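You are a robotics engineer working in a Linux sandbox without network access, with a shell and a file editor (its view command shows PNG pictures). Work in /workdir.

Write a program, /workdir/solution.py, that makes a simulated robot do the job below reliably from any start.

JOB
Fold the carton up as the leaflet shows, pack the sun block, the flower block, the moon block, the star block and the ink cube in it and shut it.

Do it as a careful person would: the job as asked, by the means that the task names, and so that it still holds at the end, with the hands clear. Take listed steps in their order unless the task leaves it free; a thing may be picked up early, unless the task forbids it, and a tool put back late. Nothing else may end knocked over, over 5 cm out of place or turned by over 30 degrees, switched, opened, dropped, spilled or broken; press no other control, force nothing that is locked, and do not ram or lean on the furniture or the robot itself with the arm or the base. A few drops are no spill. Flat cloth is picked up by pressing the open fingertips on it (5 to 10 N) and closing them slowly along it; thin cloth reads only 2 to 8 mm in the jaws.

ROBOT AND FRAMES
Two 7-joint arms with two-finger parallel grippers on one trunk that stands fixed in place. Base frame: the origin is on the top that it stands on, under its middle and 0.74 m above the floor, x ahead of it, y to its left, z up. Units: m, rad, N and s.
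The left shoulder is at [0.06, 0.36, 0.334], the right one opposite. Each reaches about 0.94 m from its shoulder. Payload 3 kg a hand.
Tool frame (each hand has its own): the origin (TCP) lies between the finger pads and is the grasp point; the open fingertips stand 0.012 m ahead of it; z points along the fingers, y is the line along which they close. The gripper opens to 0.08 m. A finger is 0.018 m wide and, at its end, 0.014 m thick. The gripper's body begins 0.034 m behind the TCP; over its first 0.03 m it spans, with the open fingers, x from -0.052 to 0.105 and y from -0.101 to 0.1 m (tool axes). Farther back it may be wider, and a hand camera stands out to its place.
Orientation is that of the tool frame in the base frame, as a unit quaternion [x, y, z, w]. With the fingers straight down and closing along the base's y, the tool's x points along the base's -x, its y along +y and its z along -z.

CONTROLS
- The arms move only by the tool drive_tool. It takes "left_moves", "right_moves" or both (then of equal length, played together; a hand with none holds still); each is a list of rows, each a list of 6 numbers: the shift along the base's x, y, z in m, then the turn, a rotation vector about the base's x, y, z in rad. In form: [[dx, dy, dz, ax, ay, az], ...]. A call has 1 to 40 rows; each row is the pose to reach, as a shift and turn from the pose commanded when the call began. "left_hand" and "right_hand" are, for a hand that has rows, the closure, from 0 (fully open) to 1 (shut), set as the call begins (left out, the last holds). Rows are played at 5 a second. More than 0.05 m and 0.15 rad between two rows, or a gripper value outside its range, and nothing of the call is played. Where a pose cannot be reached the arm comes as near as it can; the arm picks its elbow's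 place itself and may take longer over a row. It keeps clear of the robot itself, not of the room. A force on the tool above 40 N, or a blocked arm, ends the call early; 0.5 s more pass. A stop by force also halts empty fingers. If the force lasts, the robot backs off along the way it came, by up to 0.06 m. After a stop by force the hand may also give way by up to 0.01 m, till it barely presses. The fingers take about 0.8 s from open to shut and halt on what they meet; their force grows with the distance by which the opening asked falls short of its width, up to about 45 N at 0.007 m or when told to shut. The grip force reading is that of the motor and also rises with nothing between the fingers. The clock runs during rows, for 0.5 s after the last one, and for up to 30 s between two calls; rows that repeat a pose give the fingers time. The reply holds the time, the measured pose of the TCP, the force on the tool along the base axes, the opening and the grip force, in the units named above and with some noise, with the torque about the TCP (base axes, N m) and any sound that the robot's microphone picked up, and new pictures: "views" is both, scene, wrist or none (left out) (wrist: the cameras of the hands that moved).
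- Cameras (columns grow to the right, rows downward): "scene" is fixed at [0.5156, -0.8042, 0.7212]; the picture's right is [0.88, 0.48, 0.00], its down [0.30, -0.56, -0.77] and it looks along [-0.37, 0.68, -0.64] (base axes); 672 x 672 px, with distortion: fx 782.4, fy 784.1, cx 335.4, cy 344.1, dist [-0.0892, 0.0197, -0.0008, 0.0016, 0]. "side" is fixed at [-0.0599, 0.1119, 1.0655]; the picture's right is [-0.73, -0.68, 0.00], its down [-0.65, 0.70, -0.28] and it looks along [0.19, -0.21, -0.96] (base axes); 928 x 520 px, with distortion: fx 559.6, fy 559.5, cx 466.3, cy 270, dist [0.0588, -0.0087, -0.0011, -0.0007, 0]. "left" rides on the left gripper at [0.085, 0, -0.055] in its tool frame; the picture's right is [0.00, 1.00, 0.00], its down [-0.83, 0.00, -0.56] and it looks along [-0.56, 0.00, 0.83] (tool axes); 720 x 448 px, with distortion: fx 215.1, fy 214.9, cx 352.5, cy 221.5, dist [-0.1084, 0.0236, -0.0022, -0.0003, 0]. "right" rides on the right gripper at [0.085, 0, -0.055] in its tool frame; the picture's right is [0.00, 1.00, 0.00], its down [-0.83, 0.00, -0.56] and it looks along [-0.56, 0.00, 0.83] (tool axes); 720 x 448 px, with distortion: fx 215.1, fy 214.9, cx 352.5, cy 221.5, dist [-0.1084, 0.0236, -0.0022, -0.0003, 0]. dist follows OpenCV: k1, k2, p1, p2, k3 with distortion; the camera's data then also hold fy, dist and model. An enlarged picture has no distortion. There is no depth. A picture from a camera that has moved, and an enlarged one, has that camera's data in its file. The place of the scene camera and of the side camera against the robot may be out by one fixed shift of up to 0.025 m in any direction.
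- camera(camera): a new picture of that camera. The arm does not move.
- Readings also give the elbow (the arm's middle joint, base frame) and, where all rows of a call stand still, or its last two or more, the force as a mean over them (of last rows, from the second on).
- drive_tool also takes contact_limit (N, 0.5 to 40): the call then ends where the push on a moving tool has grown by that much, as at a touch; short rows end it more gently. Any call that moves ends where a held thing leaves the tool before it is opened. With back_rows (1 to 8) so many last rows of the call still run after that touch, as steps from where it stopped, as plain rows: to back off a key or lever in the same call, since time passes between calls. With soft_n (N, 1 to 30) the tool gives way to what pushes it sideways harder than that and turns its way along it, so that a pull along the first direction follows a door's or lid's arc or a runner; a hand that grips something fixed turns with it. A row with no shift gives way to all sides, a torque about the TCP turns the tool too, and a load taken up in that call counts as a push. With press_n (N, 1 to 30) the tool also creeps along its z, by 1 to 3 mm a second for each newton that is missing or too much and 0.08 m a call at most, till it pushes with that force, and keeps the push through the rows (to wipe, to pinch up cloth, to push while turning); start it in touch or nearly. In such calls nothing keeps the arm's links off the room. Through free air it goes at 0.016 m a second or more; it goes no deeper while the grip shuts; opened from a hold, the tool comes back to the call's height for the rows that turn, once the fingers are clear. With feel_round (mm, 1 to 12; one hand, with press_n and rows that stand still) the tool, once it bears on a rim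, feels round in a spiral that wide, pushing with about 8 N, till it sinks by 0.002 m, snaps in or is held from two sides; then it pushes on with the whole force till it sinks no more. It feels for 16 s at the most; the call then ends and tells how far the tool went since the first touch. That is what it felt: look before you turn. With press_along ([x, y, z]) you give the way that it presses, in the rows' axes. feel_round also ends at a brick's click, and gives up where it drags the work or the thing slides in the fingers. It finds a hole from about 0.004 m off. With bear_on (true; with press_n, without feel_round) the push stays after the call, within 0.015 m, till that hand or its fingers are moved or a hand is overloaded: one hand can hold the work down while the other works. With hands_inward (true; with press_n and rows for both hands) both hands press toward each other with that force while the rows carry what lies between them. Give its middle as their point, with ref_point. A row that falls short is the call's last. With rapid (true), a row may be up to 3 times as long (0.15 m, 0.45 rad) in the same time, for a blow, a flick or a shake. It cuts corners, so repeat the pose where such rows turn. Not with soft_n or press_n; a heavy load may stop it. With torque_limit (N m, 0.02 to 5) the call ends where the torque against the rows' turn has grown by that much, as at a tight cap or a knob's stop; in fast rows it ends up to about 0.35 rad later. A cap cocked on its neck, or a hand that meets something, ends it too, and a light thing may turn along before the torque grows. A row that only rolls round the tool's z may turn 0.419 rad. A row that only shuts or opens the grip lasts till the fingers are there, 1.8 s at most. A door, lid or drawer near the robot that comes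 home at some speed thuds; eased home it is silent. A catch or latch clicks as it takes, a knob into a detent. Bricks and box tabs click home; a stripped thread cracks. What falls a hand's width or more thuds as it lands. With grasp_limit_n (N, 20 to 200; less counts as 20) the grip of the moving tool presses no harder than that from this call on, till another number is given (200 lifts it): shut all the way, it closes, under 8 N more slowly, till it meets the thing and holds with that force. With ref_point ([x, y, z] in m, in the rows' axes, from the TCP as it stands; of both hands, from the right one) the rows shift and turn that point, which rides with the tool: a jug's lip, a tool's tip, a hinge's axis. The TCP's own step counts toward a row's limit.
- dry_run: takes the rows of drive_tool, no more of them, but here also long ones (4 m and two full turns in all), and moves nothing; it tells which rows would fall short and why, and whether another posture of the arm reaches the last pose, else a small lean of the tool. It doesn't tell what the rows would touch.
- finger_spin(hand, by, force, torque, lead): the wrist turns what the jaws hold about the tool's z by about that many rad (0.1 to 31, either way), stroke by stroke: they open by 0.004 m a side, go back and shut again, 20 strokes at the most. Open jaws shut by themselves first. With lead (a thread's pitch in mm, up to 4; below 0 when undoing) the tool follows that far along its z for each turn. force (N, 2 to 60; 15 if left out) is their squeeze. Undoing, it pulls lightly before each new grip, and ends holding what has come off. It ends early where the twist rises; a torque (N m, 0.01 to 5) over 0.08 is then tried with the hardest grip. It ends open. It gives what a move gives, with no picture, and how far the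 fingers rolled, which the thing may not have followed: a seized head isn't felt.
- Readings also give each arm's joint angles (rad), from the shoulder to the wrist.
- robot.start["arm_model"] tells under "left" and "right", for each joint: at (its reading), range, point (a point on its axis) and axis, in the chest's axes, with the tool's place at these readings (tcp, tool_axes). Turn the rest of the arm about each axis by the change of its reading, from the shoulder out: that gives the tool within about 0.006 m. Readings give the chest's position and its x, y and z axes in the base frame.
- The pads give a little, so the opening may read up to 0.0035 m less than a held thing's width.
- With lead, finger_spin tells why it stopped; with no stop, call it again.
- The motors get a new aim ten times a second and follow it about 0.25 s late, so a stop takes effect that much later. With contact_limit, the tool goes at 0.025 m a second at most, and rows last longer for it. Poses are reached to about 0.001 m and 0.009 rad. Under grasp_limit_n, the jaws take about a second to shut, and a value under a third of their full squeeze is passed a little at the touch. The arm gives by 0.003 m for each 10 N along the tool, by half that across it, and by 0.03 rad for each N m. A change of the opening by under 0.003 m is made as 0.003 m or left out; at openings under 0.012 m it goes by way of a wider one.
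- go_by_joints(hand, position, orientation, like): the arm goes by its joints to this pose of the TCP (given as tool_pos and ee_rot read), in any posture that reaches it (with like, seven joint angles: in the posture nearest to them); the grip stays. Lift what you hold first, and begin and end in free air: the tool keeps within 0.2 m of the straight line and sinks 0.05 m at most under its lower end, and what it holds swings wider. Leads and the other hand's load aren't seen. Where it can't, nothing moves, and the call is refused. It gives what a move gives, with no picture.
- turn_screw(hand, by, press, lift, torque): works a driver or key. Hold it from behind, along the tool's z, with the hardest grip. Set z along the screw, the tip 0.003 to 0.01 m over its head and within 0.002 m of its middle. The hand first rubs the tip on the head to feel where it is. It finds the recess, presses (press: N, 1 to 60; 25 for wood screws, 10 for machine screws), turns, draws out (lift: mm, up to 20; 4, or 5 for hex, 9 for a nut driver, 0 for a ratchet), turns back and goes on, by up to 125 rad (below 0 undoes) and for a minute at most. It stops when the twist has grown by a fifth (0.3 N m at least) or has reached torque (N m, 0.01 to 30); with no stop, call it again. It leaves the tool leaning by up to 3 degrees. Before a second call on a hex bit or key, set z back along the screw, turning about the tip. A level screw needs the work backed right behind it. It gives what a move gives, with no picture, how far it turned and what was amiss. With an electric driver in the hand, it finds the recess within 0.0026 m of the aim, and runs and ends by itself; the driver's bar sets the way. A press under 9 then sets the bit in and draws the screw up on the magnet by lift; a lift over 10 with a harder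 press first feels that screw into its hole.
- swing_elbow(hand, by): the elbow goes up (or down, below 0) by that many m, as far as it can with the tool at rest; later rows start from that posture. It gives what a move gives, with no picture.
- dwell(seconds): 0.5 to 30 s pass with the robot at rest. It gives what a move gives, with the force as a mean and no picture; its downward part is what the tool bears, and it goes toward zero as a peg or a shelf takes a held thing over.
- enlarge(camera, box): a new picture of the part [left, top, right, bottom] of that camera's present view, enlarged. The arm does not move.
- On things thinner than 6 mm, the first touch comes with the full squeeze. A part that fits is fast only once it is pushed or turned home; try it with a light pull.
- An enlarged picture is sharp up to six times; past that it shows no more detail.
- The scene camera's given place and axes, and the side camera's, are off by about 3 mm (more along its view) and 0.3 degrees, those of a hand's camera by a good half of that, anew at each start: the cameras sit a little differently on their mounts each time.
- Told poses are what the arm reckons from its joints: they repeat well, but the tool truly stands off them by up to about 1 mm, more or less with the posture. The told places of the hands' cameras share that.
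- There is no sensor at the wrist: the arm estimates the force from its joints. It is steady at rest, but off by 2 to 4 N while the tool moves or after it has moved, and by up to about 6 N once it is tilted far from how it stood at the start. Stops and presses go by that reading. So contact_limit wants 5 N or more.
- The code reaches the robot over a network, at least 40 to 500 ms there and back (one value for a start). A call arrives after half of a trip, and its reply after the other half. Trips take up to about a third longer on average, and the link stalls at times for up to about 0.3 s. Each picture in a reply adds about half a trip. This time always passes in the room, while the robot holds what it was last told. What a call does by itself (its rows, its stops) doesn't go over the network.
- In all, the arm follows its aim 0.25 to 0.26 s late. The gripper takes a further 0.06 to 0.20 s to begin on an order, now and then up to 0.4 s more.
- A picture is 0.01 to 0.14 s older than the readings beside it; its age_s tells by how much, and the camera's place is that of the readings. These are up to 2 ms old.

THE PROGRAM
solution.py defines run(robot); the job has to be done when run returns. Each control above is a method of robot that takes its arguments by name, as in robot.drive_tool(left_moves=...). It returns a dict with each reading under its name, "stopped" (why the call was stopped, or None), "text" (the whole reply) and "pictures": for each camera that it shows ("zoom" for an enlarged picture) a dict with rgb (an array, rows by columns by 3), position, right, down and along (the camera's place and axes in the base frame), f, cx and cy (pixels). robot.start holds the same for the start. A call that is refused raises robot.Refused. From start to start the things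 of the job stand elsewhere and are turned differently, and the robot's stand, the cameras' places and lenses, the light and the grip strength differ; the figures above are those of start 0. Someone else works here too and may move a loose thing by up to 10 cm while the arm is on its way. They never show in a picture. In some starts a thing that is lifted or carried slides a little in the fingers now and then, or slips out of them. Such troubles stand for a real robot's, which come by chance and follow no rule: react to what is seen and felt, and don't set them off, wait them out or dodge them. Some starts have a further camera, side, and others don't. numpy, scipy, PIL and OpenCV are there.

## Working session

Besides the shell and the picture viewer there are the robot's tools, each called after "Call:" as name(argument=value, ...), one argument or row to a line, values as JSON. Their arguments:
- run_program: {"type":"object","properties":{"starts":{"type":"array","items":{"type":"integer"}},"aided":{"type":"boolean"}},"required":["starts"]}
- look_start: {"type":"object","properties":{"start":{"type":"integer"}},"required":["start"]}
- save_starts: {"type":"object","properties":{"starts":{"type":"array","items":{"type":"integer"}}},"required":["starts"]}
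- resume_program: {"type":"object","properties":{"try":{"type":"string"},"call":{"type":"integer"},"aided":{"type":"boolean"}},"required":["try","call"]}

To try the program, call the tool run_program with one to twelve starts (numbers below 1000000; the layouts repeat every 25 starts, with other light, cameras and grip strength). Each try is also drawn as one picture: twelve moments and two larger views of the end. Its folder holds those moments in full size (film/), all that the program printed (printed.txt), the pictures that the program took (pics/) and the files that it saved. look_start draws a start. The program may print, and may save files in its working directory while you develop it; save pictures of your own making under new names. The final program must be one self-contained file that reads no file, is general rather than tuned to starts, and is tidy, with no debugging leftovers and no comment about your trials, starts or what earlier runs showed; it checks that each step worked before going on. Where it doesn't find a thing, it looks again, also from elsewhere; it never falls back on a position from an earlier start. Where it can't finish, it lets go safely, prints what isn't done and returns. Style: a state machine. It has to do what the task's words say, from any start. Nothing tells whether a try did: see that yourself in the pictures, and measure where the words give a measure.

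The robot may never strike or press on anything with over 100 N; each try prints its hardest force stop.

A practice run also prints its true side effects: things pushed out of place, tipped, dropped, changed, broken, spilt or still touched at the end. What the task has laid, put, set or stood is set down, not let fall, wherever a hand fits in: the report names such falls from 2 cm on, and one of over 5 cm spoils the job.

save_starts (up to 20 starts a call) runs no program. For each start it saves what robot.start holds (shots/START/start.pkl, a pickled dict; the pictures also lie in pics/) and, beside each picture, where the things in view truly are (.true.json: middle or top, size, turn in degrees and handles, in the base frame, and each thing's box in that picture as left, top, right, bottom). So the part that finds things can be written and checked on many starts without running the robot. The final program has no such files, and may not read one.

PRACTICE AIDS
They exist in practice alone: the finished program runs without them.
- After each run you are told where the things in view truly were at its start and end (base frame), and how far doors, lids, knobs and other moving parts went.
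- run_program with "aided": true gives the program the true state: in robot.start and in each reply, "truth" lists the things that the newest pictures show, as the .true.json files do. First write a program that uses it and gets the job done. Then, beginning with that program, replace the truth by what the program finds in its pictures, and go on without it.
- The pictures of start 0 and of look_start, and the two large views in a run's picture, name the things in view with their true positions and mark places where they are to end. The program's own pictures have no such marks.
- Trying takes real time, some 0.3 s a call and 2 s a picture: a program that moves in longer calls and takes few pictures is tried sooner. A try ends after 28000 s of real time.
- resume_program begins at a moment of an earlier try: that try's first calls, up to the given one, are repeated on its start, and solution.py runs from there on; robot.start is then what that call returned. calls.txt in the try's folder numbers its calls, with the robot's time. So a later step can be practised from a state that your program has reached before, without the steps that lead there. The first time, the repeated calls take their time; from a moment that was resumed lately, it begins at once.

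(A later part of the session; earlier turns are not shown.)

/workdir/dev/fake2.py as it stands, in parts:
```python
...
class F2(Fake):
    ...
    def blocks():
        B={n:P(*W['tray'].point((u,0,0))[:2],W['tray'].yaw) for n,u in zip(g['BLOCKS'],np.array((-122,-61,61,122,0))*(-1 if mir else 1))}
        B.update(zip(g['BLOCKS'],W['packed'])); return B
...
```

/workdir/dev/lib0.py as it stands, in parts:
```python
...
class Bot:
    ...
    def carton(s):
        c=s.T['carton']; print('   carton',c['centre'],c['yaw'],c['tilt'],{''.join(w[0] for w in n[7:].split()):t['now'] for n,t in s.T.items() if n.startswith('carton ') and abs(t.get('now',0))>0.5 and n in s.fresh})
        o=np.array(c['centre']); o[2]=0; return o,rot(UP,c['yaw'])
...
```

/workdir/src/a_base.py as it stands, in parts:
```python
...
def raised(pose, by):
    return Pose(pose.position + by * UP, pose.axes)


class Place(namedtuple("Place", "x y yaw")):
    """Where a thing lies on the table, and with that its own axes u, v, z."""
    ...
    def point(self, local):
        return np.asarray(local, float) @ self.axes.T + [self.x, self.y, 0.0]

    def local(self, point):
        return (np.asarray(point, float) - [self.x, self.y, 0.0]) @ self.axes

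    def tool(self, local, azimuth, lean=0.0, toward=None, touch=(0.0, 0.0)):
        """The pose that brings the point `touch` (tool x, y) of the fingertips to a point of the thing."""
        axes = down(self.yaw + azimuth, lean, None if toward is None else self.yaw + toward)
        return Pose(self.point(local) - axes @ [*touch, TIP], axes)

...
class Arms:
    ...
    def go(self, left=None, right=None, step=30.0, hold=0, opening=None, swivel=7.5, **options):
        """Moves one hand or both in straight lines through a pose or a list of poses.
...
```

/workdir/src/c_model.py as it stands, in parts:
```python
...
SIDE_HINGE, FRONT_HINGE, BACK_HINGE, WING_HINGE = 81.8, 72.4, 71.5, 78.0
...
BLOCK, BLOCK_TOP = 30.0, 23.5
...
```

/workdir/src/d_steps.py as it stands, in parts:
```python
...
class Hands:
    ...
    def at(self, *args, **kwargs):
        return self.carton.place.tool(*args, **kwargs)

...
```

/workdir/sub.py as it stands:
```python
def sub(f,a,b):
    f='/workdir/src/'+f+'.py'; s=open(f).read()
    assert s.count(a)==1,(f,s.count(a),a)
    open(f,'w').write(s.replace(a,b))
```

View /workdir/v/m.png

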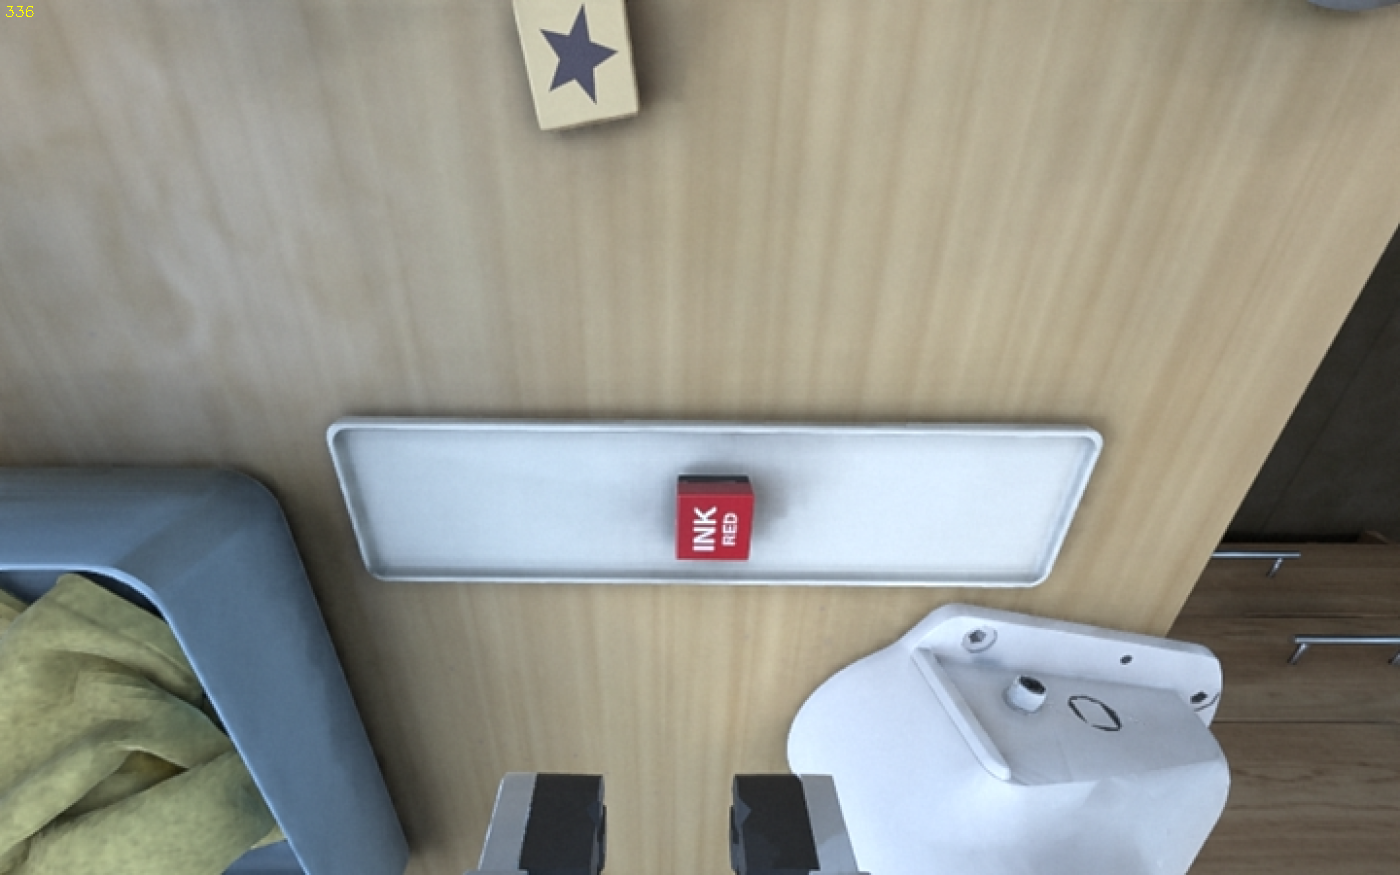

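```bash
cd /workdir; python3 - <<'E'
from sub import sub
sub('c2_eyes','''        block = turned_for_grip(blocks.pop(name), blocks.values())
''','''        box = self.carton.place
        wall = [Place(*box.point((u, BLOCK / 2 - FRONT_HINGE, 0))[:2], box.yaw) for u in range(-70, 71, 20)]
        block = turned_for_grip(blocks.pop(name), [*blocks.values(), *wall])
''')
sub('c2_eyes','arms.go(right=block.tool((0, 0, 70), 0, 12), opening={"right": 48})','arms.go(right=block.tool((0, 0, 70), 0, pick_lean(block, box)), opening={"right": 48})')
sub('c_model','''def turned_for_grip(''','''def pick_lean(block, box):
    """The wrist leans toward its camera, unless that would bring the camera down on the box."""
    return 12 if box.local([block.x, block.y, 0])[1] < -215 else 0


def turned_for_grip(''')
sub('d_steps','''        arms = self.arms
        grip = block.tool((0, 0, 12), 0, 12)
''','''        arms, box = self.arms, self.carton.place
        grip = block.tool((0, 0, 12), 0, pick_lean(block, box))
''')
sub('d_steps','''        arms.go(right=[raised(grip, 26), *(self.at((spot[0], v, z), 90, 12) for v, z in ((-116, 38), (-104, 70), (spot[1], 70)))], step=24)
        arms.go(right=self.at((*spot, 11.5), 90, 12), step=12, hold=1)
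''','''
        # The block stays low until it has to pass over the front wall.
        way = [raised(grip, 26), self.at((spot[0], -116, 38), 90), self.at((spot[0], -104, 72), 90)]
        if box.local(grip.position)[1] > -150:
            way = [raised(grip, 62)]
        arms.go(right=way + [self.at((*spot, z), 90, 12) for z in (72, 38)], step=24)
        arms.go(right=self.at((*spot, 11.5), 90, 12), step=5, hold=1, contact_limit=12)
''')
E
./fk 104 2>&1 | awk '$1>240' | cut -c1-220
```

```text
323 pack  r=[312,212,25] q=[0.8,0.7,0.3,1.9,-0.8,0.6,1.8] | r basket 13@2/3
324 pack  r=[312,212,25] q=[0.8,0.7,0.3,1.9,-0.8,0.6,1.8] | r basket 13@0/6
325 pack  r=[254,-60,51] q=[0.2,0.3,0.5,2.8,-1.0,-0.0,-0.2] | r basket 16@0/26
349 shut  l=[359,61,33] q=[0.4,0.4,0.4,2.7,0.3,-0.1,-0.9] | l basket 11@4/6
353 shut  l=[350,93,78] q=[0.1,0.2,0.6,2.8,0.3,-0.0,-0.9] | l basket 10@2/8
end 104 396 calls 710 s
```

```bash
cd /workdir; python3 - <<'E'
from sub import sub
sub('d_steps','self.at((spot[0], -116, 38), 90), self.at((spot[0], -104, 72), 90)]','self.at((spot[0], -116, 38), 90, 12), self.at((spot[0], -104, 70), 90, 12)]')
sub('d_steps','for z in (72, 38)]','for z in (70, 38)]')
E
./mk
```

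```text
ok None
```

Call:
run_program(
  starts=[228,232,239,240,241,242,244,245,246,247,204,218],
  aided=true,
)

```text
start 228: the program ran to its end; ended at 1123 s after 404 calls; force stops 0; side effects: none; picture: runs/085_start228/film.png
truly, at the start (base frame, m): carton middle [0.146, -0.139, 0.002], turned 166.0 degrees; sun block middle [0.027, 0.115, 0.014], turned -92.0 degrees; carton inside top [0.146, -0.141, 0.003], turned 166.0 degrees; flower block middle [0.088, 0.113, 0.014], turned -92.0 degrees; moon block middle [0.21, 0.11, 0.014], turned -92.0 degrees; star block middle [0.271, 0.108, 0.014], turned -92.0 degrees; ink cube middle [0.149, 0.112, 0.014], turned -92.0 degrees; box folding leaflet middle [0.452, -0.194, 0.133], turned -101.0 degrees; yellow t-shirt middle [0.481, 0.299, 0.036], its own corners (two of the hem, then the upper outer ends) [[0.402, 0.295, 0.005], [0.474, 0.303, 0.005], [0.53, 0.201, 0.005], [0.426, 0.376, 0.005]], the middle of its top edge [0.565, 0.276, 0.009], 20% lying open; blue basket middle [0.478, 0.29, 0.04], turned -90.0 degrees; carton left front ear middle [0.272, -0.07, 0.002], turned to -0.0 degrees (shut 90.0, open 0.0); carton left side middle [0.249, -0.165, 0.002], turned to -0.0 degrees (shut 90.0, open 0.0); carton left back ear middle [0.226, -0.257, 0.002], turned to 0.0 degrees (shut 90.0, open 0.0)
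truly, at the end (base frame, m): carton middle [0.192, -0.074, 0.002], turned -165.0 degrees; sun block middle [0.209, -0.033, 0.013], turned -75.0 degrees; carton inside top [0.193, -0.076, 0.003], turned -165.0 degrees; flower block middle [0.155, -0.046, 0.013], turned -76.0 degrees; moon block middle [0.218, -0.069, 0.013], turned 14.0 degrees; star block middle [0.163, -0.082, 0.013], turned 15.0 degrees; ink cube middle [0.2, -0.111, 0.013], turned -76.0 degrees; box folding leaflet middle [0.456, -0.194, 0.133], turned -100.0 degrees; fabric ink pad middle [0.506, -0.622, 0.015], turned -84.0 degrees; folded yellow t-shirt middle [0.163, -0.635, 0.031], turned -89.0 degrees; folded yellow t-shirt middle [0.173, -0.631, 0.01], turned -91.0 degrees; green tray middle [0.508, -0.66, 0.008], turned -87.0 degrees; fabric stamp middle [0.51, -0.7, 0.035], turned -90.0 degrees; carton left lid wing middle [0.266, -0.059, 0.032], turned to 93.9 degrees (shut 90.0, open 0.0); carton left back ear middle [0.262, -0.127, 0.026], turned to 89.4 degrees (shut 90.0, open 0.0); carton left side middle [0.271, -0.054, 0.026], turned to 89.7 degrees (shut 90.0, open 0.0)
truly, parts that move: carton left front ear turns from 90 (shut) to 0 (open) degrees: -0 at the start, -2.8 to 145.2 on the way, 89.6 at the end; carton left side turns from 90 (shut) to 0 (open) degrees: -0 at the start, -0 to 136.7 on the way, 89.7 at the end; carton left back ear turns from 90 (shut) to 0 (open) degrees: 0 at the start, -3 to 141 on the way, 89.4 at the end; carton left lid wing turns from 90 (shut) to 0 (open) degrees: 0 at the start, 0 to 157.6 on the way, 93.9 at the end; carton inner wall turns from 90 (shut) to 0 (open) degrees: 0 at the start, 0 to 106.1 on the way, 93.3 at the end; carton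 wall top turns from 90 (shut) to 0 (open) degrees: -0 at the start, -0.2 to 98.1 on the way, 85.9 at the end; carton front wall turns from 90 (shut) to 0 (open) degrees: -0 at the start, -0 to 90.5 on the way, 89.4 at the end; carton right front ear turns from 90 (shut) to 0 (open) degrees: -0 at the start, -0.3 to 150.6 on the way, 89.6 at the end

start 232: the program ran to its end; ended at 1017 s after 415 calls; force stops 0; side effects: none; picture: runs/085_start232/film.png
truly, at the start (base frame, m): carton middle [0.107, -0.189, 0.002], turned 162.0 degrees; sun block middle [0.035, 0.104, 0.014], turned -85.0 degrees; carton inside top [0.107, -0.19, 0.003], turned 162.0 degrees; flower block middle [0.096, 0.109, 0.014], turned -85.0 degrees; moon block middle [0.218, 0.119, 0.014], turned -85.0 degrees; star block middle [0.278, 0.125, 0.014], turned -85.0 degrees; ink cube middle [0.157, 0.114, 0.014], turned -85.0 degrees; yellow t-shirt middle [0.481, 0.299, 0.036], its own corners (two of the hem, then the upper outer ends) [[0.402, 0.295, 0.005], [0.474, 0.303, 0.005], [0.53, 0.201, 0.005], [0.426, 0.376, 0.005]], the middle of its top edge [0.565, 0.276, 0.009], 20% lying open; blue basket middle [0.478, 0.29, 0.04], turned -90.0 degrees; box folding leaflet middle [0.401, -0.256, 0.133], turned -92.0 degrees
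truly, at the end (base frame, m): carton middle [0.191, -0.082, 0.002], turned -167.0 degrees; sun block middle [0.21, -0.042, 0.013], turned -77.0 degrees; carton inside top [0.192, -0.084, 0.003], turned -167.0 degrees; flower block middle [0.155, -0.055, 0.013], turned -76.0 degrees; moon block middle [0.219, -0.079, 0.013], turned 13.0 degrees; star block middle [0.163, -0.09, 0.013], turned 13.0 degrees; ink cube middle [0.199, -0.12, 0.013], turned -77.0 degrees; box folding leaflet middle [0.404, -0.254, 0.133], turned -91.0 degrees; fabric ink pad middle [0.506, -0.622, 0.015], turned -84.0 degrees; folded yellow t-shirt middle [0.163, -0.635, 0.031], turned -89.0 degrees; folded yellow t-shirt middle [0.173, -0.631, 0.01], turned -91.0 degrees; green tray middle [0.508, -0.66, 0.008], turned -87.0 degrees; fabric stamp middle [0.51, -0.7, 0.035], turned -90.0 degrees; carton left lid wing middle [0.266, -0.069, 0.035], turned to 93.5 degrees (shut 90.0, open 0.0); carton left back ear middle [0.26, -0.137, 0.026], turned to 89.4 degrees (shut 90.0, open 0.0); carton left side middle [0.271, -0.064, 0.026], turned to 89.4 degrees (shut 90.0, open 0.0)
truly, parts that move: carton inner wall turns from 90 (shut) to 0 (open) degrees: 0 at the start, 0 to 106.8 on the way, 92.7 at the end; carton wall top turns from 90 (shut) to 0 (open) degrees: -0 at the start, -0.2 to 98.1 on the way, 86.4 at the end; carton left front ear turns from 90 (shut) to 0 (open) degrees: -0 at the start, -2.2 to 146.7 on the way, 89.6 at the end; carton front wall turns from 90 (shut) to 0 (open) degrees: -0 at the start, -0 to 90.8 on the way, 89.4 at the end; carton left lid wing turns from 90 (shut) to 0 (open) degrees: 0 at the start, 0 to 157.1 on the way, 93.5 at the end; carton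 left back ear turns from 90 (shut) to 0 (open) degrees: 0 at the start, -3.3 to 141.7 on the way, 89.4 at the end; carton left side turns from 90 (shut) to 0 (open) degrees: -0 at the start, -0 to 136.2 on the way, 89.4 at the end; carton right front ear turns from 90 (shut) to 0 (open) degrees: -0 at the start, -0 to 150.2 on the way, 89.6 at the end

start 239: the program ran to its end; ended at 925 s after 404 calls; force stops 0; side effects: none; picture: runs/085_start239/film.png
truly, at the start (base frame, m): carton middle [0.207, -0.119, 0.002], turned 167.0 degrees; sun block middle [0.071, 0.15, 0.014], turned -101.0 degrees; carton inside top [0.207, -0.121, 0.003], turned 167.0 degrees; flower block middle [0.131, 0.138, 0.014], turned -101.0 degrees; moon block middle [0.251, 0.115, 0.014], turned -101.0 degrees; star block middle [0.311, 0.103, 0.014], turned -101.0 degrees; ink cube middle [0.191, 0.127, 0.014], turned -101.0 degrees; yellow t-shirt middle [0.481, 0.349, 0.036], its own corners (two of the hem, then the upper outer ends) [[0.402, 0.345, 0.005], [0.474, 0.353, 0.005], [0.53, 0.251, 0.005], [0.426, 0.426, 0.005]], the middle of its top edge [0.565, 0.326, 0.009], 20% lying open; box folding leaflet middle [0.519, -0.086, 0.133], turned -91.0 degrees; blue basket middle [0.478, 0.34, 0.04], turned -90.0 degrees; carton left front ear middle [0.332, -0.047, 0.002], turned to -0.0 degrees (shut 90.0, open 0.0); carton left side middle [0.311, -0.142, 0.002], turned to -0.0 degrees (shut 90.0, open 0.0); carton left back ear middle [0.29, -0.236, 0.002], turned to 0.0 degrees (shut 90.0, open 0.0); order tray middle [0.191, 0.127, 0.005], turned -11.0 degrees; carton inner wall middle [0.24, 0.029, 0.002], turned to 0.0 degrees (shut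 90.0, open 0.0)
truly, at the end (base frame, m): carton middle [0.196, -0.071, 0.002], turned -165.0 degrees; sun block middle [0.212, -0.03, 0.013], turned -75.0 degrees; carton inside top [0.196, -0.073, 0.003], turned -165.0 degrees; flower block middle [0.157, -0.044, 0.013], turned -76.0 degrees; moon block middle [0.222, -0.065, 0.013], turned 15.0 degrees; star block middle [0.168, -0.081, 0.013], turned 15.0 degrees; ink cube middle [0.204, -0.108, 0.013], turned -75.0 degrees; box folding leaflet middle [0.524, -0.087, 0.133], turned -91.0 degrees; fabric ink pad middle [0.506, -0.572, 0.015], turned -84.0 degrees; folded yellow t-shirt middle [0.163, -0.585, 0.031], turned -89.0 degrees; folded yellow t-shirt middle [0.173, -0.581, 0.01], turned -91.0 degrees; fabric stamp middle [0.51, -0.65, 0.035], turned -90.0 degrees; green tray middle [0.508, -0.61, 0.008], turned -87.0 degrees; carton left lid wing middle [0.271, -0.055, 0.032], turned to 93.0 degrees (shut 90.0, open 0.0); carton left back ear middle [0.266, -0.123, 0.026], turned to 89.4 degrees (shut 90.0, open 0.0); carton left side middle [0.275, -0.05, 0.026], turned to 89.8 degrees (shut 90.0, open 0.0)
truly, parts that move: carton left front ear turns from 90 (shut) to 0 (open) degrees: -0 at the start, -1.4 to 142.5 on the way, 89.6 at the end; carton left side turns from 90 (shut) to 0 (open) degrees: -0 at the start, -0 to 135.5 on the way, 89.8 at the end; carton left back ear turns from 90 (shut) to 0 (open) degrees: 0 at the start, -3.3 to 142.2 on the way, 89.4 at the end; carton inner wall turns from 90 (shut) to 0 (open) degrees: 0 at the start, -0.1 to 107.5 on the way, 91.8 at the end; carton left lid wing turns from 90 (shut) to 0 (open) degrees: 0 at the start, 0 to 156.2 on the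 way, 93 at the end; carton wall top turns from 90 (shut) to 0 (open) degrees: -0 at the start, -0.3 to 97.8 on the way, 87.3 at the end; carton front wall turns from 90 (shut) to 0 (open) degrees: -0 at the start, -0 to 90.6 on the way, 89.4 at the end; carton right front ear turns from 90 (shut) to 0 (open) degrees: -0 at the start, -0.7 to 149.8 on the way, 89.6 at the end

start 240: the program ran to its end; ended at 949 s after 424 calls; force stops 0; side effects: none; picture: runs/085_start240/film.png
truly, at the start (base frame, m): carton middle [0.161, -0.119, 0.002], turned -171.0 degrees; sun block middle [0.032, 0.123, 0.014], turned -87.0 degrees; carton inside top [0.161, -0.121, 0.003], turned -171.0 degrees; flower block middle [0.093, 0.127, 0.014], turned -87.0 degrees; moon block middle [0.215, 0.134, 0.014], turned -87.0 degrees; star block middle [0.276, 0.138, 0.014], turned -87.0 degrees; ink cube middle [0.154, 0.13, 0.014], turned -87.0 degrees; box folding leaflet middle [0.524, -0.063, 0.133], turned -91.0 degrees; yellow t-shirt middle [0.481, 0.349, 0.036], its own corners (two of the hem, then the upper outer ends) [[0.402, 0.345, 0.005], [0.474, 0.353, 0.005], [0.53, 0.251, 0.005], [0.426, 0.426, 0.005]], the middle of its top edge [0.565, 0.326, 0.009], 20% lying open; blue basket middle [0.478, 0.34, 0.04], turned -90.0 degrees; carton left side middle [0.266, -0.102, 0.002], turned to -0.0 degrees (shut 90.0, open 0.0); carton left front ear middle [0.25, -0.006, 0.002], turned to -0.0 degrees (shut 90.0, open 0.0); carton left back ear middle [0.281, -0.197, 0.002], turned to 0.0 degrees (shut 90.0, open 0.0); carton left lid wing middle [0.286, -0.292, 0.002], turned to 0.0 degrees (shut 90.0, open 0.0); carton front wall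 middle [0.146, -0.024, 0.002], turned to -0.0 degrees (shut 90.0, open 0.0); carton wall top middle [0.141, 0.003, 0.002], turned to -0.0 degrees (shut 90.0, open 0.0)
truly, at the end (base frame, m): carton middle [0.195, -0.07, 0.002], turned -166.0 degrees; sun block middle [0.215, -0.029, 0.013], turned -77.0 degrees; carton inside top [0.196, -0.072, 0.003], turned -166.0 degrees; flower block middle [0.161, -0.042, 0.013], turned -77.0 degrees; moon block middle [0.224, -0.065, 0.013], turned 14.0 degrees; star block middle [0.17, -0.079, 0.013], turned 15.0 degrees; ink cube middle [0.206, -0.107, 0.013], turned -76.0 degrees; box folding leaflet middle [0.537, -0.06, 0.133], turned -90.0 degrees; fabric ink pad middle [0.506, -0.572, 0.015], turned -84.0 degrees; folded yellow t-shirt middle [0.163, -0.585, 0.031], turned -89.0 degrees; folded yellow t-shirt middle [0.173, -0.581, 0.01], turned -91.0 degrees; fabric stamp middle [0.51, -0.65, 0.035], turned -90.0 degrees; green tray middle [0.508, -0.61, 0.008], turned -87.0 degrees; carton left lid wing middle [0.27, -0.056, 0.033], turned to 93.2 degrees (shut 90.0, open 0.0); carton left back ear middle [0.264, -0.124, 0.026], turned to 89.4 degrees (shut 90.0, open 0.0); carton left side middle [0.274, -0.051, 0.026], turned to 89.7 degrees (shut 90.0, open 0.0)
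truly, parts that move: carton left side turns from 90 (shut) to 0 (open) degrees: -0 at the start, -0 to 136.6 on the way, 89.7 at the end; carton left front ear turns from 90 (shut) to 0 (open) degrees: -0 at the start, -2.7 to 146.5 on the way, 89.6 at the end; carton left back ear turns from 90 (shut) to 0 (open) degrees: 0 at the start, -3.1 to 142.8 on the way, 89.4 at the end; carton left lid wing turns from 90 (shut) to 0 (open) degrees: 0 at the start, 0 to 156.6 on the way, 93.2 at the end; carton front wall turns from 90 (shut) to 0 (open) degrees: -0 at the start, -0 to 90.6 on the way, 89.4 at the end; carton wall top turns from 90 (shut) to 0 (open) degrees: -0 at the start, -0.2 to 97.6 on the way, 86.1 at the end; carton lid flap turns from 90 (shut) to 0 (open) degrees: 0 at the start, 0 to 115.3 on the way, 87.5 at the end; carton inner wall turns from 90 (shut) to 0 (open) degrees: 0 at the start, 0 to 107.4 on the way, 93.1 at the end

start 241: the program ran to its end; ended at 1005 s after 449 calls; force stops 0; side effects: none; picture: runs/085_start241/film.png
truly, at the start (base frame, m): carton middle [0.134, -0.138, 0.002], turned -179.0 degrees; sun block middle [0.021, 0.169, 0.014], turned -104.0 degrees; carton inside top [0.134, -0.14, 0.003], turned -179.0 degrees; flower block middle [0.08, 0.154, 0.014], turned -104.0 degrees; moon block middle [0.199, 0.125, 0.014], turned -104.0 degrees; star block middle [0.258, 0.11, 0.014], turned -104.0 degrees; ink cube middle [0.139, 0.14, 0.014], turned -104.0 degrees; yellow t-shirt middle [0.481, 0.35, 0.036], its own corners (two of the hem, then the upper outer ends) [[0.402, 0.345, 0.005], [0.474, 0.353, 0.005], [0.53, 0.251, 0.005], [0.426, 0.426, 0.005]], the middle of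 its top edge [0.565, 0.327, 0.009], 20% lying open; blue basket middle [0.478, 0.34, 0.04], turned -90.0 degrees; box folding leaflet middle [0.424, -0.174, 0.133], turned -96.0 degrees
truly, at the end (base frame, m): carton middle [0.196, -0.067, 0.002], turned -166.0 degrees; sun block middle [0.214, -0.025, 0.013], turned -77.0 degrees; carton inside top [0.196, -0.069, 0.003], turned -166.0 degrees; flower block middle [0.159, -0.039, 0.013], turned -76.0 degrees; moon block middle [0.222, -0.061, 0.013], turned 13.0 degrees; star block middle [0.168, -0.075, 0.013], turned 12.0 degrees; ink cube middle [0.204, -0.104, 0.013], turned -78.0 degrees; box folding leaflet middle [0.428, -0.174, 0.133], turned -95.0 degrees; fabric ink pad middle [0.506, -0.572, 0.015], turned -84.0 degrees; folded yellow t-shirt middle [0.163, -0.585, 0.031], turned -89.0 degrees; folded yellow t-shirt middle [0.173, -0.581, 0.01], turned -91.0 degrees; fabric stamp middle [0.51, -0.65, 0.035], turned -90.0 degrees; green tray middle [0.508, -0.61, 0.008], turned -87.0 degrees; carton left lid wing middle [0.27, -0.053, 0.034], turned to 93.3 degrees (shut 90.0, open 0.0); carton left back ear middle [0.264, -0.121, 0.026], turned to 89.4 degrees (shut 90.0, open 0.0); carton left side middle [0.275, -0.048, 0.026], turned to 89.4 degrees (shut 90.0, open 0.0)
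truly, parts that move: carton left lid wing turns from 90 (shut) to 0 (open) degrees: 0 at the start, 0 to 156.8 on the way, 93.3 at the end; carton left front ear turns from 90 (shut) to 0 (open) degrees: -0 at the start, -1.4 to 146.1 on the way, 89.6 at the end; carton wall top turns from 90 (shut) to 0 (open) degrees: -0 at the start, -0.3 to 98.4 on the way, 86.6 at the end; carton inner wall turns from 90 (shut) to 0 (open) degrees: 0 at the start, 0 to 109.4 on the way, 92.5 at the end; carton front wall turns from 90 (shut) to 0 (open) degrees: -0 at the start, -0 to 90.6 on the way, 89.4 at the end; carton left side turns from 90 (shut) to 0 (open) degrees: -0 at the start, -0 to 135.5 on the way, 89.4 at the end; carton lid flap turns from 90 (shut) to 0 (open) degrees: 0 at the start, 0 to 117.2 on the way, 88.2 at the end; carton lid turns from 90 (shut) to 0 (open) degrees: 0 at the start, -1.5 to 91.2 on the way, 91.2 at the end

start 242: the program ran to its end; ended at 1084 s after 420 calls; force stops 0; side effects: none; picture: runs/085_start242/film.png
truly, at the start (base frame, m): carton middle [0.15, -0.178, 0.002], turned 169.0 degrees; sun block middle [0.007, 0.101, 0.014], turned -88.0 degrees; carton inside top [0.149, -0.18, 0.003], turned 169.0 degrees; flower block middle [0.068, 0.103, 0.014], turned -88.0 degrees; moon block middle [0.19, 0.106, 0.014], turned -88.0 degrees; star block middle [0.251, 0.108, 0.014], turned -88.0 degrees; ink cube middle [0.129, 0.104, 0.014], turned -88.0 degrees; box folding leaflet middle [0.453, -0.193, 0.133], turned -78.0 degrees; yellow t-shirt middle [0.481, 0.3, 0.036], its own corners (two of the hem, then the upper outer ends) [[0.402, 0.295, 0.005], [0.474, 0.303, 0.005], [0.53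, 0.201, 0.005], [0.426, 0.376, 0.005]], the middle of its top edge [0.565, 0.277, 0.009], 20% lying open; blue basket middle [0.478, 0.29, 0.04], turned -90.0 degrees; carton left front ear middle [0.272, -0.102, 0.002], turned to -0.0 degrees (shut 90.0, open 0.0); carton left side middle [0.254, -0.198, 0.002], turned to -0.0 degrees (shut 90.0, open 0.0); carton left back ear middle [0.236, -0.292, 0.002], turned to 0.0 degrees (shut 90.0, open 0.0); carton front wall middle [0.168, -0.083, 0.002], turned to -0.0 degrees (shut 90.0, open 0.0); carton wall top middle [0.173, -0.056, 0.002], turned to -0.0 degrees (shut 90.0, open 0.0); carton inner wall middle [0.178, -0.029, 0.002], turned to 0.0 degrees (shut 90.0, open 0.0)
truly, at the end (base frame, m): carton middle [0.192, -0.08, 0.002], turned -164.0 degrees; sun block middle [0.206, -0.038, 0.013], turned -73.0 degrees; carton inside top [0.192, -0.081, 0.003], turned -164.0 degrees; flower block middle [0.152, -0.054, 0.013], turned -73.0 degrees; moon block middle [0.217, -0.073, 0.013], turned 16.0 degrees; star block middle [0.163, -0.089, 0.013], turned 16.0 degrees; ink cube middle [0.199, -0.115, 0.013], turned -74.0 degrees; box folding leaflet middle [0.455, -0.188, 0.133], turned -78.0 degrees; fabric ink pad middle [0.506, -0.622, 0.015], turned -84.0 degrees; folded yellow t-shirt middle [0.163, -0.635, 0.031], turned -89.0 degrees; folded yellow t-shirt middle [0.173, -0.631, 0.01], turned -91.0 degrees; green tray middle [0.508, -0.66, 0.008], turned -87.0 degrees; fabric stamp middle [0.51, -0.7, 0.035], turned -90.0 degrees; carton left lid wing middle [0.266, -0.062, 0.034], turned to 93.2 degrees (shut 90.0, open 0.0); carton left back ear middle [0.263, -0.13, 0.026], turned to 89.4 degrees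 (shut 90.0, open 0.0); carton left side middle [0.27, -0.057, 0.026], turned to 89.4 degrees (shut 90.0, open 0.0)
truly, parts that move: carton left front ear turns from 90 (shut) to 0 (open) degrees: -0 at the start, -2.7 to 143.3 on the way, 89.6 at the end; carton left side turns from 90 (shut) to 0 (open) degrees: -0 at the start, -0 to 136.6 on the way, 89.4 at the end; carton left back ear turns from 90 (shut) to 0 (open) degrees: 0 at the start, -3.5 to 142.1 on the way, 89.4 at the end; carton front wall turns from 90 (shut) to 0 (open) degrees: -0 at the start, -0 to 90.5 on the way, 89.4 at the end; carton wall top turns from 90 (shut) to 0 (open) degrees: -0 at the start, -0.2 to 98.3 on the way, 85.7 at the end; carton inner wall turns from 90 (shut) to 0 (open) degrees: 0 at the start, 0 to 109.2 on the way, 93.5 at the end; carton left lid wing turns from 90 (shut) to 0 (open) degrees: 0 at the start, 0 to 156.6 on the way, 93.2 at the end; carton lid flap turns from 90 (shut) to 0 (open) degrees: 0 at the start, 0 to 115.8 on the way, 88.2 at the end

start 244: the program ran to its end; ended at 1065 s after 407 calls; force stops 0; side effects: none; picture: runs/085_start244/film.png
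truly, at the start (base frame, m): carton middle [0.179, -0.134, 0.002], turned 173.0 degrees; sun block middle [0.048, 0.152, 0.014], turned -92.0 degrees; carton inside top [0.179, -0.136, 0.003], turned 173.0 degrees; flower block middle [0.109, 0.15, 0.014], turned -92.0 degrees; moon block middle [0.231, 0.145, 0.014], turned -92.0 degrees; star block middle [0.292, 0.143, 0.014], turned -92.0 degrees; ink cube middle [0.17, 0.147, 0.014], turned -92.0 degrees; box folding leaflet middle [0.514, -0.086, 0.133], turned -89.0 degrees; yellow t-shirt middle [0.481, 0.35, 0.036], its own corners (two of the hem, then the upper outer ends) [[0.402, 0.345, 0.005], [0.474, 0.353, 0.005], [0.53, 0.251, 0.005], [0.426, 0.426, 0.005]], the middle of its top edge [0.565, 0.327, 0.009], 20% lying open; blue basket middle [0.478, 0.34, 0.04], turned -90.0 degrees
truly, at the end (base frame, m): carton middle [0.195, -0.068, 0.002], turned -166.0 degrees; sun block middle [0.214, -0.027, 0.013], turned -76.0 degrees; carton inside top [0.196, -0.07, 0.003], turned -166.0 degrees; flower block middle [0.159, -0.04, 0.013], turned -77.0 degrees; moon block middle [0.222, -0.061, 0.013], turned 14.0 degrees; star block middle [0.167, -0.075, 0.013], turned 14.0 degrees; ink cube middle [0.204, -0.105, 0.013], turned -76.0 degrees; box folding leaflet middle [0.519, -0.087, 0.133], turned -89.0 degrees; fabric ink pad middle [0.506, -0.572, 0.015], turned -84.0 degrees; folded yellow t-shirt middle [0.163, -0.585, 0.031], turned -89.0 degrees; folded yellow t-shirt middle [0.173, -0.581, 0.01], turned -91.0 degrees; fabric stamp middle [0.51, -0.65, 0.035], turned -90.0 degrees; green tray middle [0.508, -0.61, 0.008], turned -87.0 degrees; carton left lid wing middle [0.27, -0.053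, 0.033], turned to 93.8 degrees (shut 90.0, open 0.0); carton left back ear middle [0.265, -0.121, 0.026], turned to 89.4 degrees (shut 90.0, open 0.0); carton left side middle [0.275, -0.048, 0.026], turned to 89.6 degrees (shut 90.0, open 0.0)
truly, parts that move: carton left side turns from 90 (shut) to 0 (open) degrees: -0 at the start, -0 to 135.2 on the way, 89.6 at the end; carton left front ear turns from 90 (shut) to 0 (open) degrees: -0 at the start, -1.1 to 146.6 on the way, 89.6 at the end; carton left lid wing turns from 90 (shut) to 0 (open) degrees: 0 at the start, 0 to 157.4 on the way, 93.8 at the end; carton inner wall turns from 90 (shut) to 0 (open) degrees: 0 at the start, 0 to 107.3 on the way, 91.2 at the end; carton wall top turns from 90 (shut) to 0 (open) degrees: -0 at the start, -0.3 to 98.1 on the way, 88 at the end; carton front wall turns from 90 (shut) to 0 (open) degrees: -0 at the start, -0 to 90.6 on the way, 89.4 at the end; carton right front ear turns from 90 (shut) to 0 (open) degrees: -0 at the start, -1 to 148.1 on the way, 89.6 at the end; carton lid flap turns from 90 (shut) to 0 (open) degrees: 0 at the start, 0 to 115.2 on the way, 87.4 at the end

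start 245: the program ran to its end; ended at 977 s after 407 calls; force stops 0; side effects: none; picture: runs/085_start245/film.png
truly, at the start (base frame, m): carton middle [0.244, -0.093, 0.002], turned -165.0 degrees; sun block middle [0.041, 0.163, 0.014], turned -95.0 degrees; carton inside top [0.245, -0.095, 0.003], turned -165.0 degrees; flower block middle [0.102, 0.158, 0.014], turned -95.0 degrees; moon block middle [0.223, 0.149, 0.014], turned -95.0 degrees; star block middle [0.284, 0.144, 0.014], turned -95.0 degrees; ink cube middle [0.162, 0.153, 0.014], turned -95.0 degrees; box folding leaflet middle [0.515, -0.046, 0.133], turned -88.0 degrees; carton left front ear middle [0.322, 0.028, 0.002], turned to -0.0 degrees (shut 90.0, open 0.0); carton left side middle [0.347, -0.066, 0.002], turned to -0.0 degrees (shut 90.0, open 0.0); yellow t-shirt middle [0.481, 0.35, 0.036], its own corners (two of the hem, then the upper outer ends) [[0.402, 0.345, 0.005], [0.474, 0.353, 0.005], [0.53, 0.251, 0.005], [0.426, 0.426, 0.005]], the middle of its top edge [0.565, 0.327, 0.009], 20% lying open; carton left back ear middle [0.371, -0.159, 0.002], turned to 0.0 degrees (shut 90.0, open 0.0); blue basket middle [0.478, 0.34, 0.04], turned -90.0 degrees; carton front wall middle [0.219, 0.0, 0.002], turned to -0.0 degrees (shut 90.0, open 0.0); carton wall top middle [0.212, 0.027, 0.002], turned to -0.0 degrees (shut 90.0, open 0.0); carton inner wall middle [0.205, 0.053, 0.002], turned to 0.0 degrees (shut 90.0, open 0.0)
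truly, at the end (base frame, m): carton middle [0.195, -0.072, 0.002], turned -165.0 degrees; sun block middle [0.214, -0.031, 0.013], turned -75.0 degrees; carton inside top [0.196, -0.074, 0.003], turned -165.0 degrees; flower block middle [0.159, -0.044, 0.013], turned -77.0 degrees; moon block middle [0.223, -0.066, 0.013], turned 15.0 degrees; star block middle [0.169, -0.081, 0.013], turned 14.0 degrees; ink cube middle [0.205, -0.109, 0.013], turned -76.0 degrees; box folding leaflet middle [0.517, -0.045, 0.133], turned -88.0 degrees; fabric ink pad middle [0.506, -0.572, 0.015], turned -84.0 degrees; folded yellow t-shirt middle [0.163, -0.585, 0.031], turned -89.0 degrees; folded yellow t-shirt middle [0.173, -0.581, 0.01], turned -91.0 degrees; fabric stamp middle [0.51, -0.65, 0.035], turned -90.0 degrees; green tray middle [0.508, -0.61, 0.008], turned -87.0 degrees; carton left lid wing middle [0.27, -0.057, 0.034], turned to 93.6 degrees (shut 90.0, open 0.0); carton left back ear middle [0.265, -0.125, 0.026], turned to 89.4 degrees (shut 90.0, open 0.0); carton left side middle [0.274, -0.052, 0.026], turned to 89.7 degrees (shut 90.0, open 0.0)
truly, parts that move: carton left front ear turns from 90 (shut) to 0 (open) degrees: -0 at the start, -2.1 to 143.5 on the way, 89.6 at the end; carton left side turns from 90 (shut) to 0 (open) degrees: -0 at the start, -0 to 136.1 on the way, 89.7 at the end; carton left back ear turns from 90 (shut) to 0 (open) degrees: 0 at the start, -2.2 to 140.7 on the way, 89.4 at the end; carton front wall turns from 90 (shut) to 0 (open) degrees: -0 at the start, -0 to 90.6 on the way, 89.4 at the end; carton wall top turns from 90 (shut) to 0 (open) degrees: -0 at the start, -0.3 to 97.5 on the way, 87.3 at the end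; carton inner wall turns from 90 (shut) to 0 (open) degrees: 0 at the start, 0 to 107.3 on the way, 91.8 at the end; carton lid flap turns from 90 (shut) to 0 (open) degrees: 0 at the start, 0 to 115.2 on the way, 88.2 at the end; carton right front ear turns from 90 (shut) to 0 (open) degrees: -0 at the start, -1.7 to 150.4 on the way, 89.6 at the end

start 246: the program ran to its end; ended at 973 s after 415 calls; force stops 0; side effects: none; picture: runs/085_start246/film.png
truly, at the start (base frame, m): carton middle [0.152, -0.149, 0.002], turned 166.0 degrees; sun block middle [0.023, 0.11, 0.014], turned -82.0 degrees; carton inside top [0.152, -0.151, 0.003], turned 166.0 degrees; flower block middle [0.084, 0.119, 0.014], turned -82.0 degrees; moon block middle [0.205, 0.137, 0.014], turned -82.0 degrees; star block middle [0.265, 0.145, 0.014], turned -82.0 degrees; ink cube middle [0.144, 0.128, 0.014], turned -82.0 degrees; box folding leaflet middle [0.432, -0.184, 0.133], turned -102.0 degrees; yellow t-shirt middle [0.481, 0.35, 0.036], its own corners (two of the hem, then the upper outer ends) [[0.402, 0.345, 0.005], [0.474, 0.353, 0.005], [0.53, 0.251, 0.005], [0.426, 0.426, 0.005]], the middle of its top edge [0.565, 0.327, 0.009], 20% lying open; blue basket middle [0.478, 0.34, 0.04], turned -90.0 degrees; carton left front ear middle [0.278, -0.08, 0.002], turned to -0.0 degrees (shut 90.0, open 0.0); carton left side middle [0.255, -0.174, 0.002], turned to -0.0 degrees (shut 90.0, open 0.0); carton left back ear middle [0.232, -0.267, 0.002], turned to 0.0 degrees (shut 90.0, open 0.0)
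truly, at the end (base frame, m): carton middle [0.196, -0.068, 0.002], turned -166.0 degrees; sun block middle [0.213, -0.028, 0.013], turned -76.0 degrees; carton inside top [0.196, -0.07, 0.003], turned -166.0 degrees; flower block middle [0.159, -0.043, 0.013], turned -76.0 degrees; moon block middle [0.222, -0.064, 0.013], turned 14.0 degrees; star block middle [0.167, -0.078, 0.013], turned 14.0 degrees; ink cube middle [0.202, -0.106, 0.013], turned -76.0 degrees; box folding leaflet middle [0.436, -0.181, 0.133], turned -102.0 degrees; fabric ink pad middle [0.506, -0.572, 0.015], turned -84.0 degrees; folded yellow t-shirt middle [0.163, -0.585, 0.031], turned -89.0 degrees; folded yellow t-shirt middle [0.173, -0.581, 0.01], turned -91.0 degrees; fabric stamp middle [0.51, -0.65, 0.035], turned -90.0 degrees; green tray middle [0.508, -0.61, 0.008], turned -87.0 degrees; carton left lid wing middle [0.27, -0.053, 0.033], turned to 94.4 degrees (shut 90.0, open 0.0); carton left back ear middle [0.265, -0.121, 0.026], turned to 89.4 degrees (shut 90.0, open 0.0); carton left side middle [0.275, -0.048, 0.026], turned to 89.3 degrees (shut 90.0, open 0.0)
truly, parts that move: carton left front ear turns from 90 (shut) to 0 (open) degrees: -0 at the start, -1.1 to 144.6 on the way, 89.6 at the end; carton left side turns from 90 (shut) to 0 (open) degrees: -0 at the start, -0 to 135.2 on the way, 89.3 at the end; carton left back ear turns from 90 (shut) to 0 (open) degrees: 0 at the start, -3.2 to 140.5 on the way, 89.4 at the end; carton left lid wing turns from 90 (shut) to 0 (open) degrees: 0 at the start, 0 to 158.5 on the way, 94.4 at the end; carton inner wall turns from 90 (shut) to 0 (open) degrees: 0 at the start, 0 to 108 on the way, 93.7 at the end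; carton wall top turns from 90 (shut) to 0 (open) degrees: -0 at the start, -0.1 to 96.4 on the way, 85.4 at the end; carton front wall turns from 90 (shut) to 0 (open) degrees: -0 at the start, -0.1 to 90.6 on the way, 89.4 at the end; carton lid flap turns from 90 (shut) to 0 (open) degrees: 0 at the start, 0 to 116.8 on the way, 87.7 at the end

start 247: the program ran to its end; ended at 985 s after 437 calls; force stops 1, the hardest at 40 N; side effects: none; picture: runs/085_start247/film.png
truly, at the start (base frame, m): carton middle [0.179, -0.177, 0.002], turned -152.0 degrees; sun block middle [0.042, 0.123, 0.014], turned -95.0 degrees; carton inside top [0.18, -0.179, 0.003], turned -152.0 degrees; flower block middle [0.102, 0.117, 0.014], turned -95.0 degrees; moon block middle [0.224, 0.105, 0.014], turned -95.0 degrees; star block middle [0.284, 0.099, 0.014], turned -95.0 degrees; ink cube middle [0.163, 0.111, 0.014], turned -95.0 degrees; box folding leaflet middle [0.482, -0.206, 0.133], turned -79.0 degrees; yellow t-shirt middle [0.481, 0.3, 0.036], its own corners (two of the hem, then the upper outer ends) [[0.402, 0.295, 0.005], [0.474, 0.303, 0.005], [0.53, 0.201, 0.005], [0.426, 0.376, 0.005]], the middle of its top edge [0.565, 0.277, 0.009], 20% lying open; blue basket middle [0.478, 0.29, 0.04], turned -90.0 degrees; carton left lid wing middle [0.354, -0.299, 0.002], turned to 0.0 degrees (shut 90.0, open 0.0); carton left back ear middle [0.318, -0.211, 0.002], turned to 0.0 degrees (shut 90.0, open 0.0); carton lid flap middle [0.309, -0.418, 0.002], turned to 0.0 degrees (shut 90.0, open 0.0); carton lid middle [0.268, -0.342, 0.002], turned to 0.0 degrees (shut 90.0, open 0.0); carton left side middle [0.272, -0.127,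 0.002], turned to -0.0 degrees (shut 90.0, open 0.0); carton back wall middle [0.225, -0.262, 0.002], turned to -0.0 degrees (shut 90.0, open 0.0)
truly, at the end (base frame, m): carton middle [0.19, -0.084, 0.002], turned -165.0 degrees; sun block middle [0.207, -0.044, 0.013], turned -75.0 degrees; carton inside top [0.191, -0.085, 0.003], turned -165.0 degrees; flower block middle [0.154, -0.058, 0.013], turned -75.0 degrees; moon block middle [0.217, -0.078, 0.013], turned 15.0 degrees; star block middle [0.164, -0.093, 0.013], turned 15.0 degrees; ink cube middle [0.199, -0.121, 0.013], turned -76.0 degrees; box folding leaflet middle [0.484, -0.202, 0.133], turned -79.0 degrees; fabric ink pad middle [0.506, -0.622, 0.015], turned -84.0 degrees; folded yellow t-shirt middle [0.163, -0.635, 0.031], turned -89.0 degrees; folded yellow t-shirt middle [0.173, -0.631, 0.01], turned -91.0 degrees; green tray middle [0.508, -0.66, 0.008], turned -87.0 degrees; fabric stamp middle [0.51, -0.7, 0.035], turned -90.0 degrees; carton left lid wing middle [0.265, -0.068, 0.034], turned to 93.8 degrees (shut 90.0, open 0.0); carton left back ear middle [0.261, -0.136, 0.026], turned to 89.4 degrees (shut 90.0, open 0.0); carton left side middle [0.269, -0.062, 0.026], turned to 89.4 degrees (shut 90.0, open 0.0)
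truly, parts that move: carton left lid wing turns from 90 (shut) to 0 (open) degrees: 0 at the start, 0 to 157.6 on the way, 93.8 at the end; carton left back ear turns from 90 (shut) to 0 (open) degrees: 0 at the start, -2.2 to 141.2 on the way, 89.4 at the end; carton lid flap turns from 90 (shut) to 0 (open) degrees: 0 at the start, 0 to 117 on the way, 88.1 at the end; carton lid turns from 90 (shut) to 0 (open) degrees: 0 at the start, -1.4 to 91.6 on the way, 91.3 at the end; carton left side turns from 90 (shut) to 0 (open) degrees: -0 at the start, -0 to 135.5 on the way, 89.4 at the end; carton back wall turns from 90 (shut) to 0 (open) degrees: -0 at the start, -0.8 to 90.5 on the way, 87.3 at the end; carton right lid wing turns from 90 (shut) to 0 (open) degrees: 0 at the start, 0 to 146.3 on the way, 87.1 at the end; carton left front ear turns from 90 (shut) to 0 (open) degrees: -0 at the start, -1.5 to 144.2 on the way, 89.6 at the end

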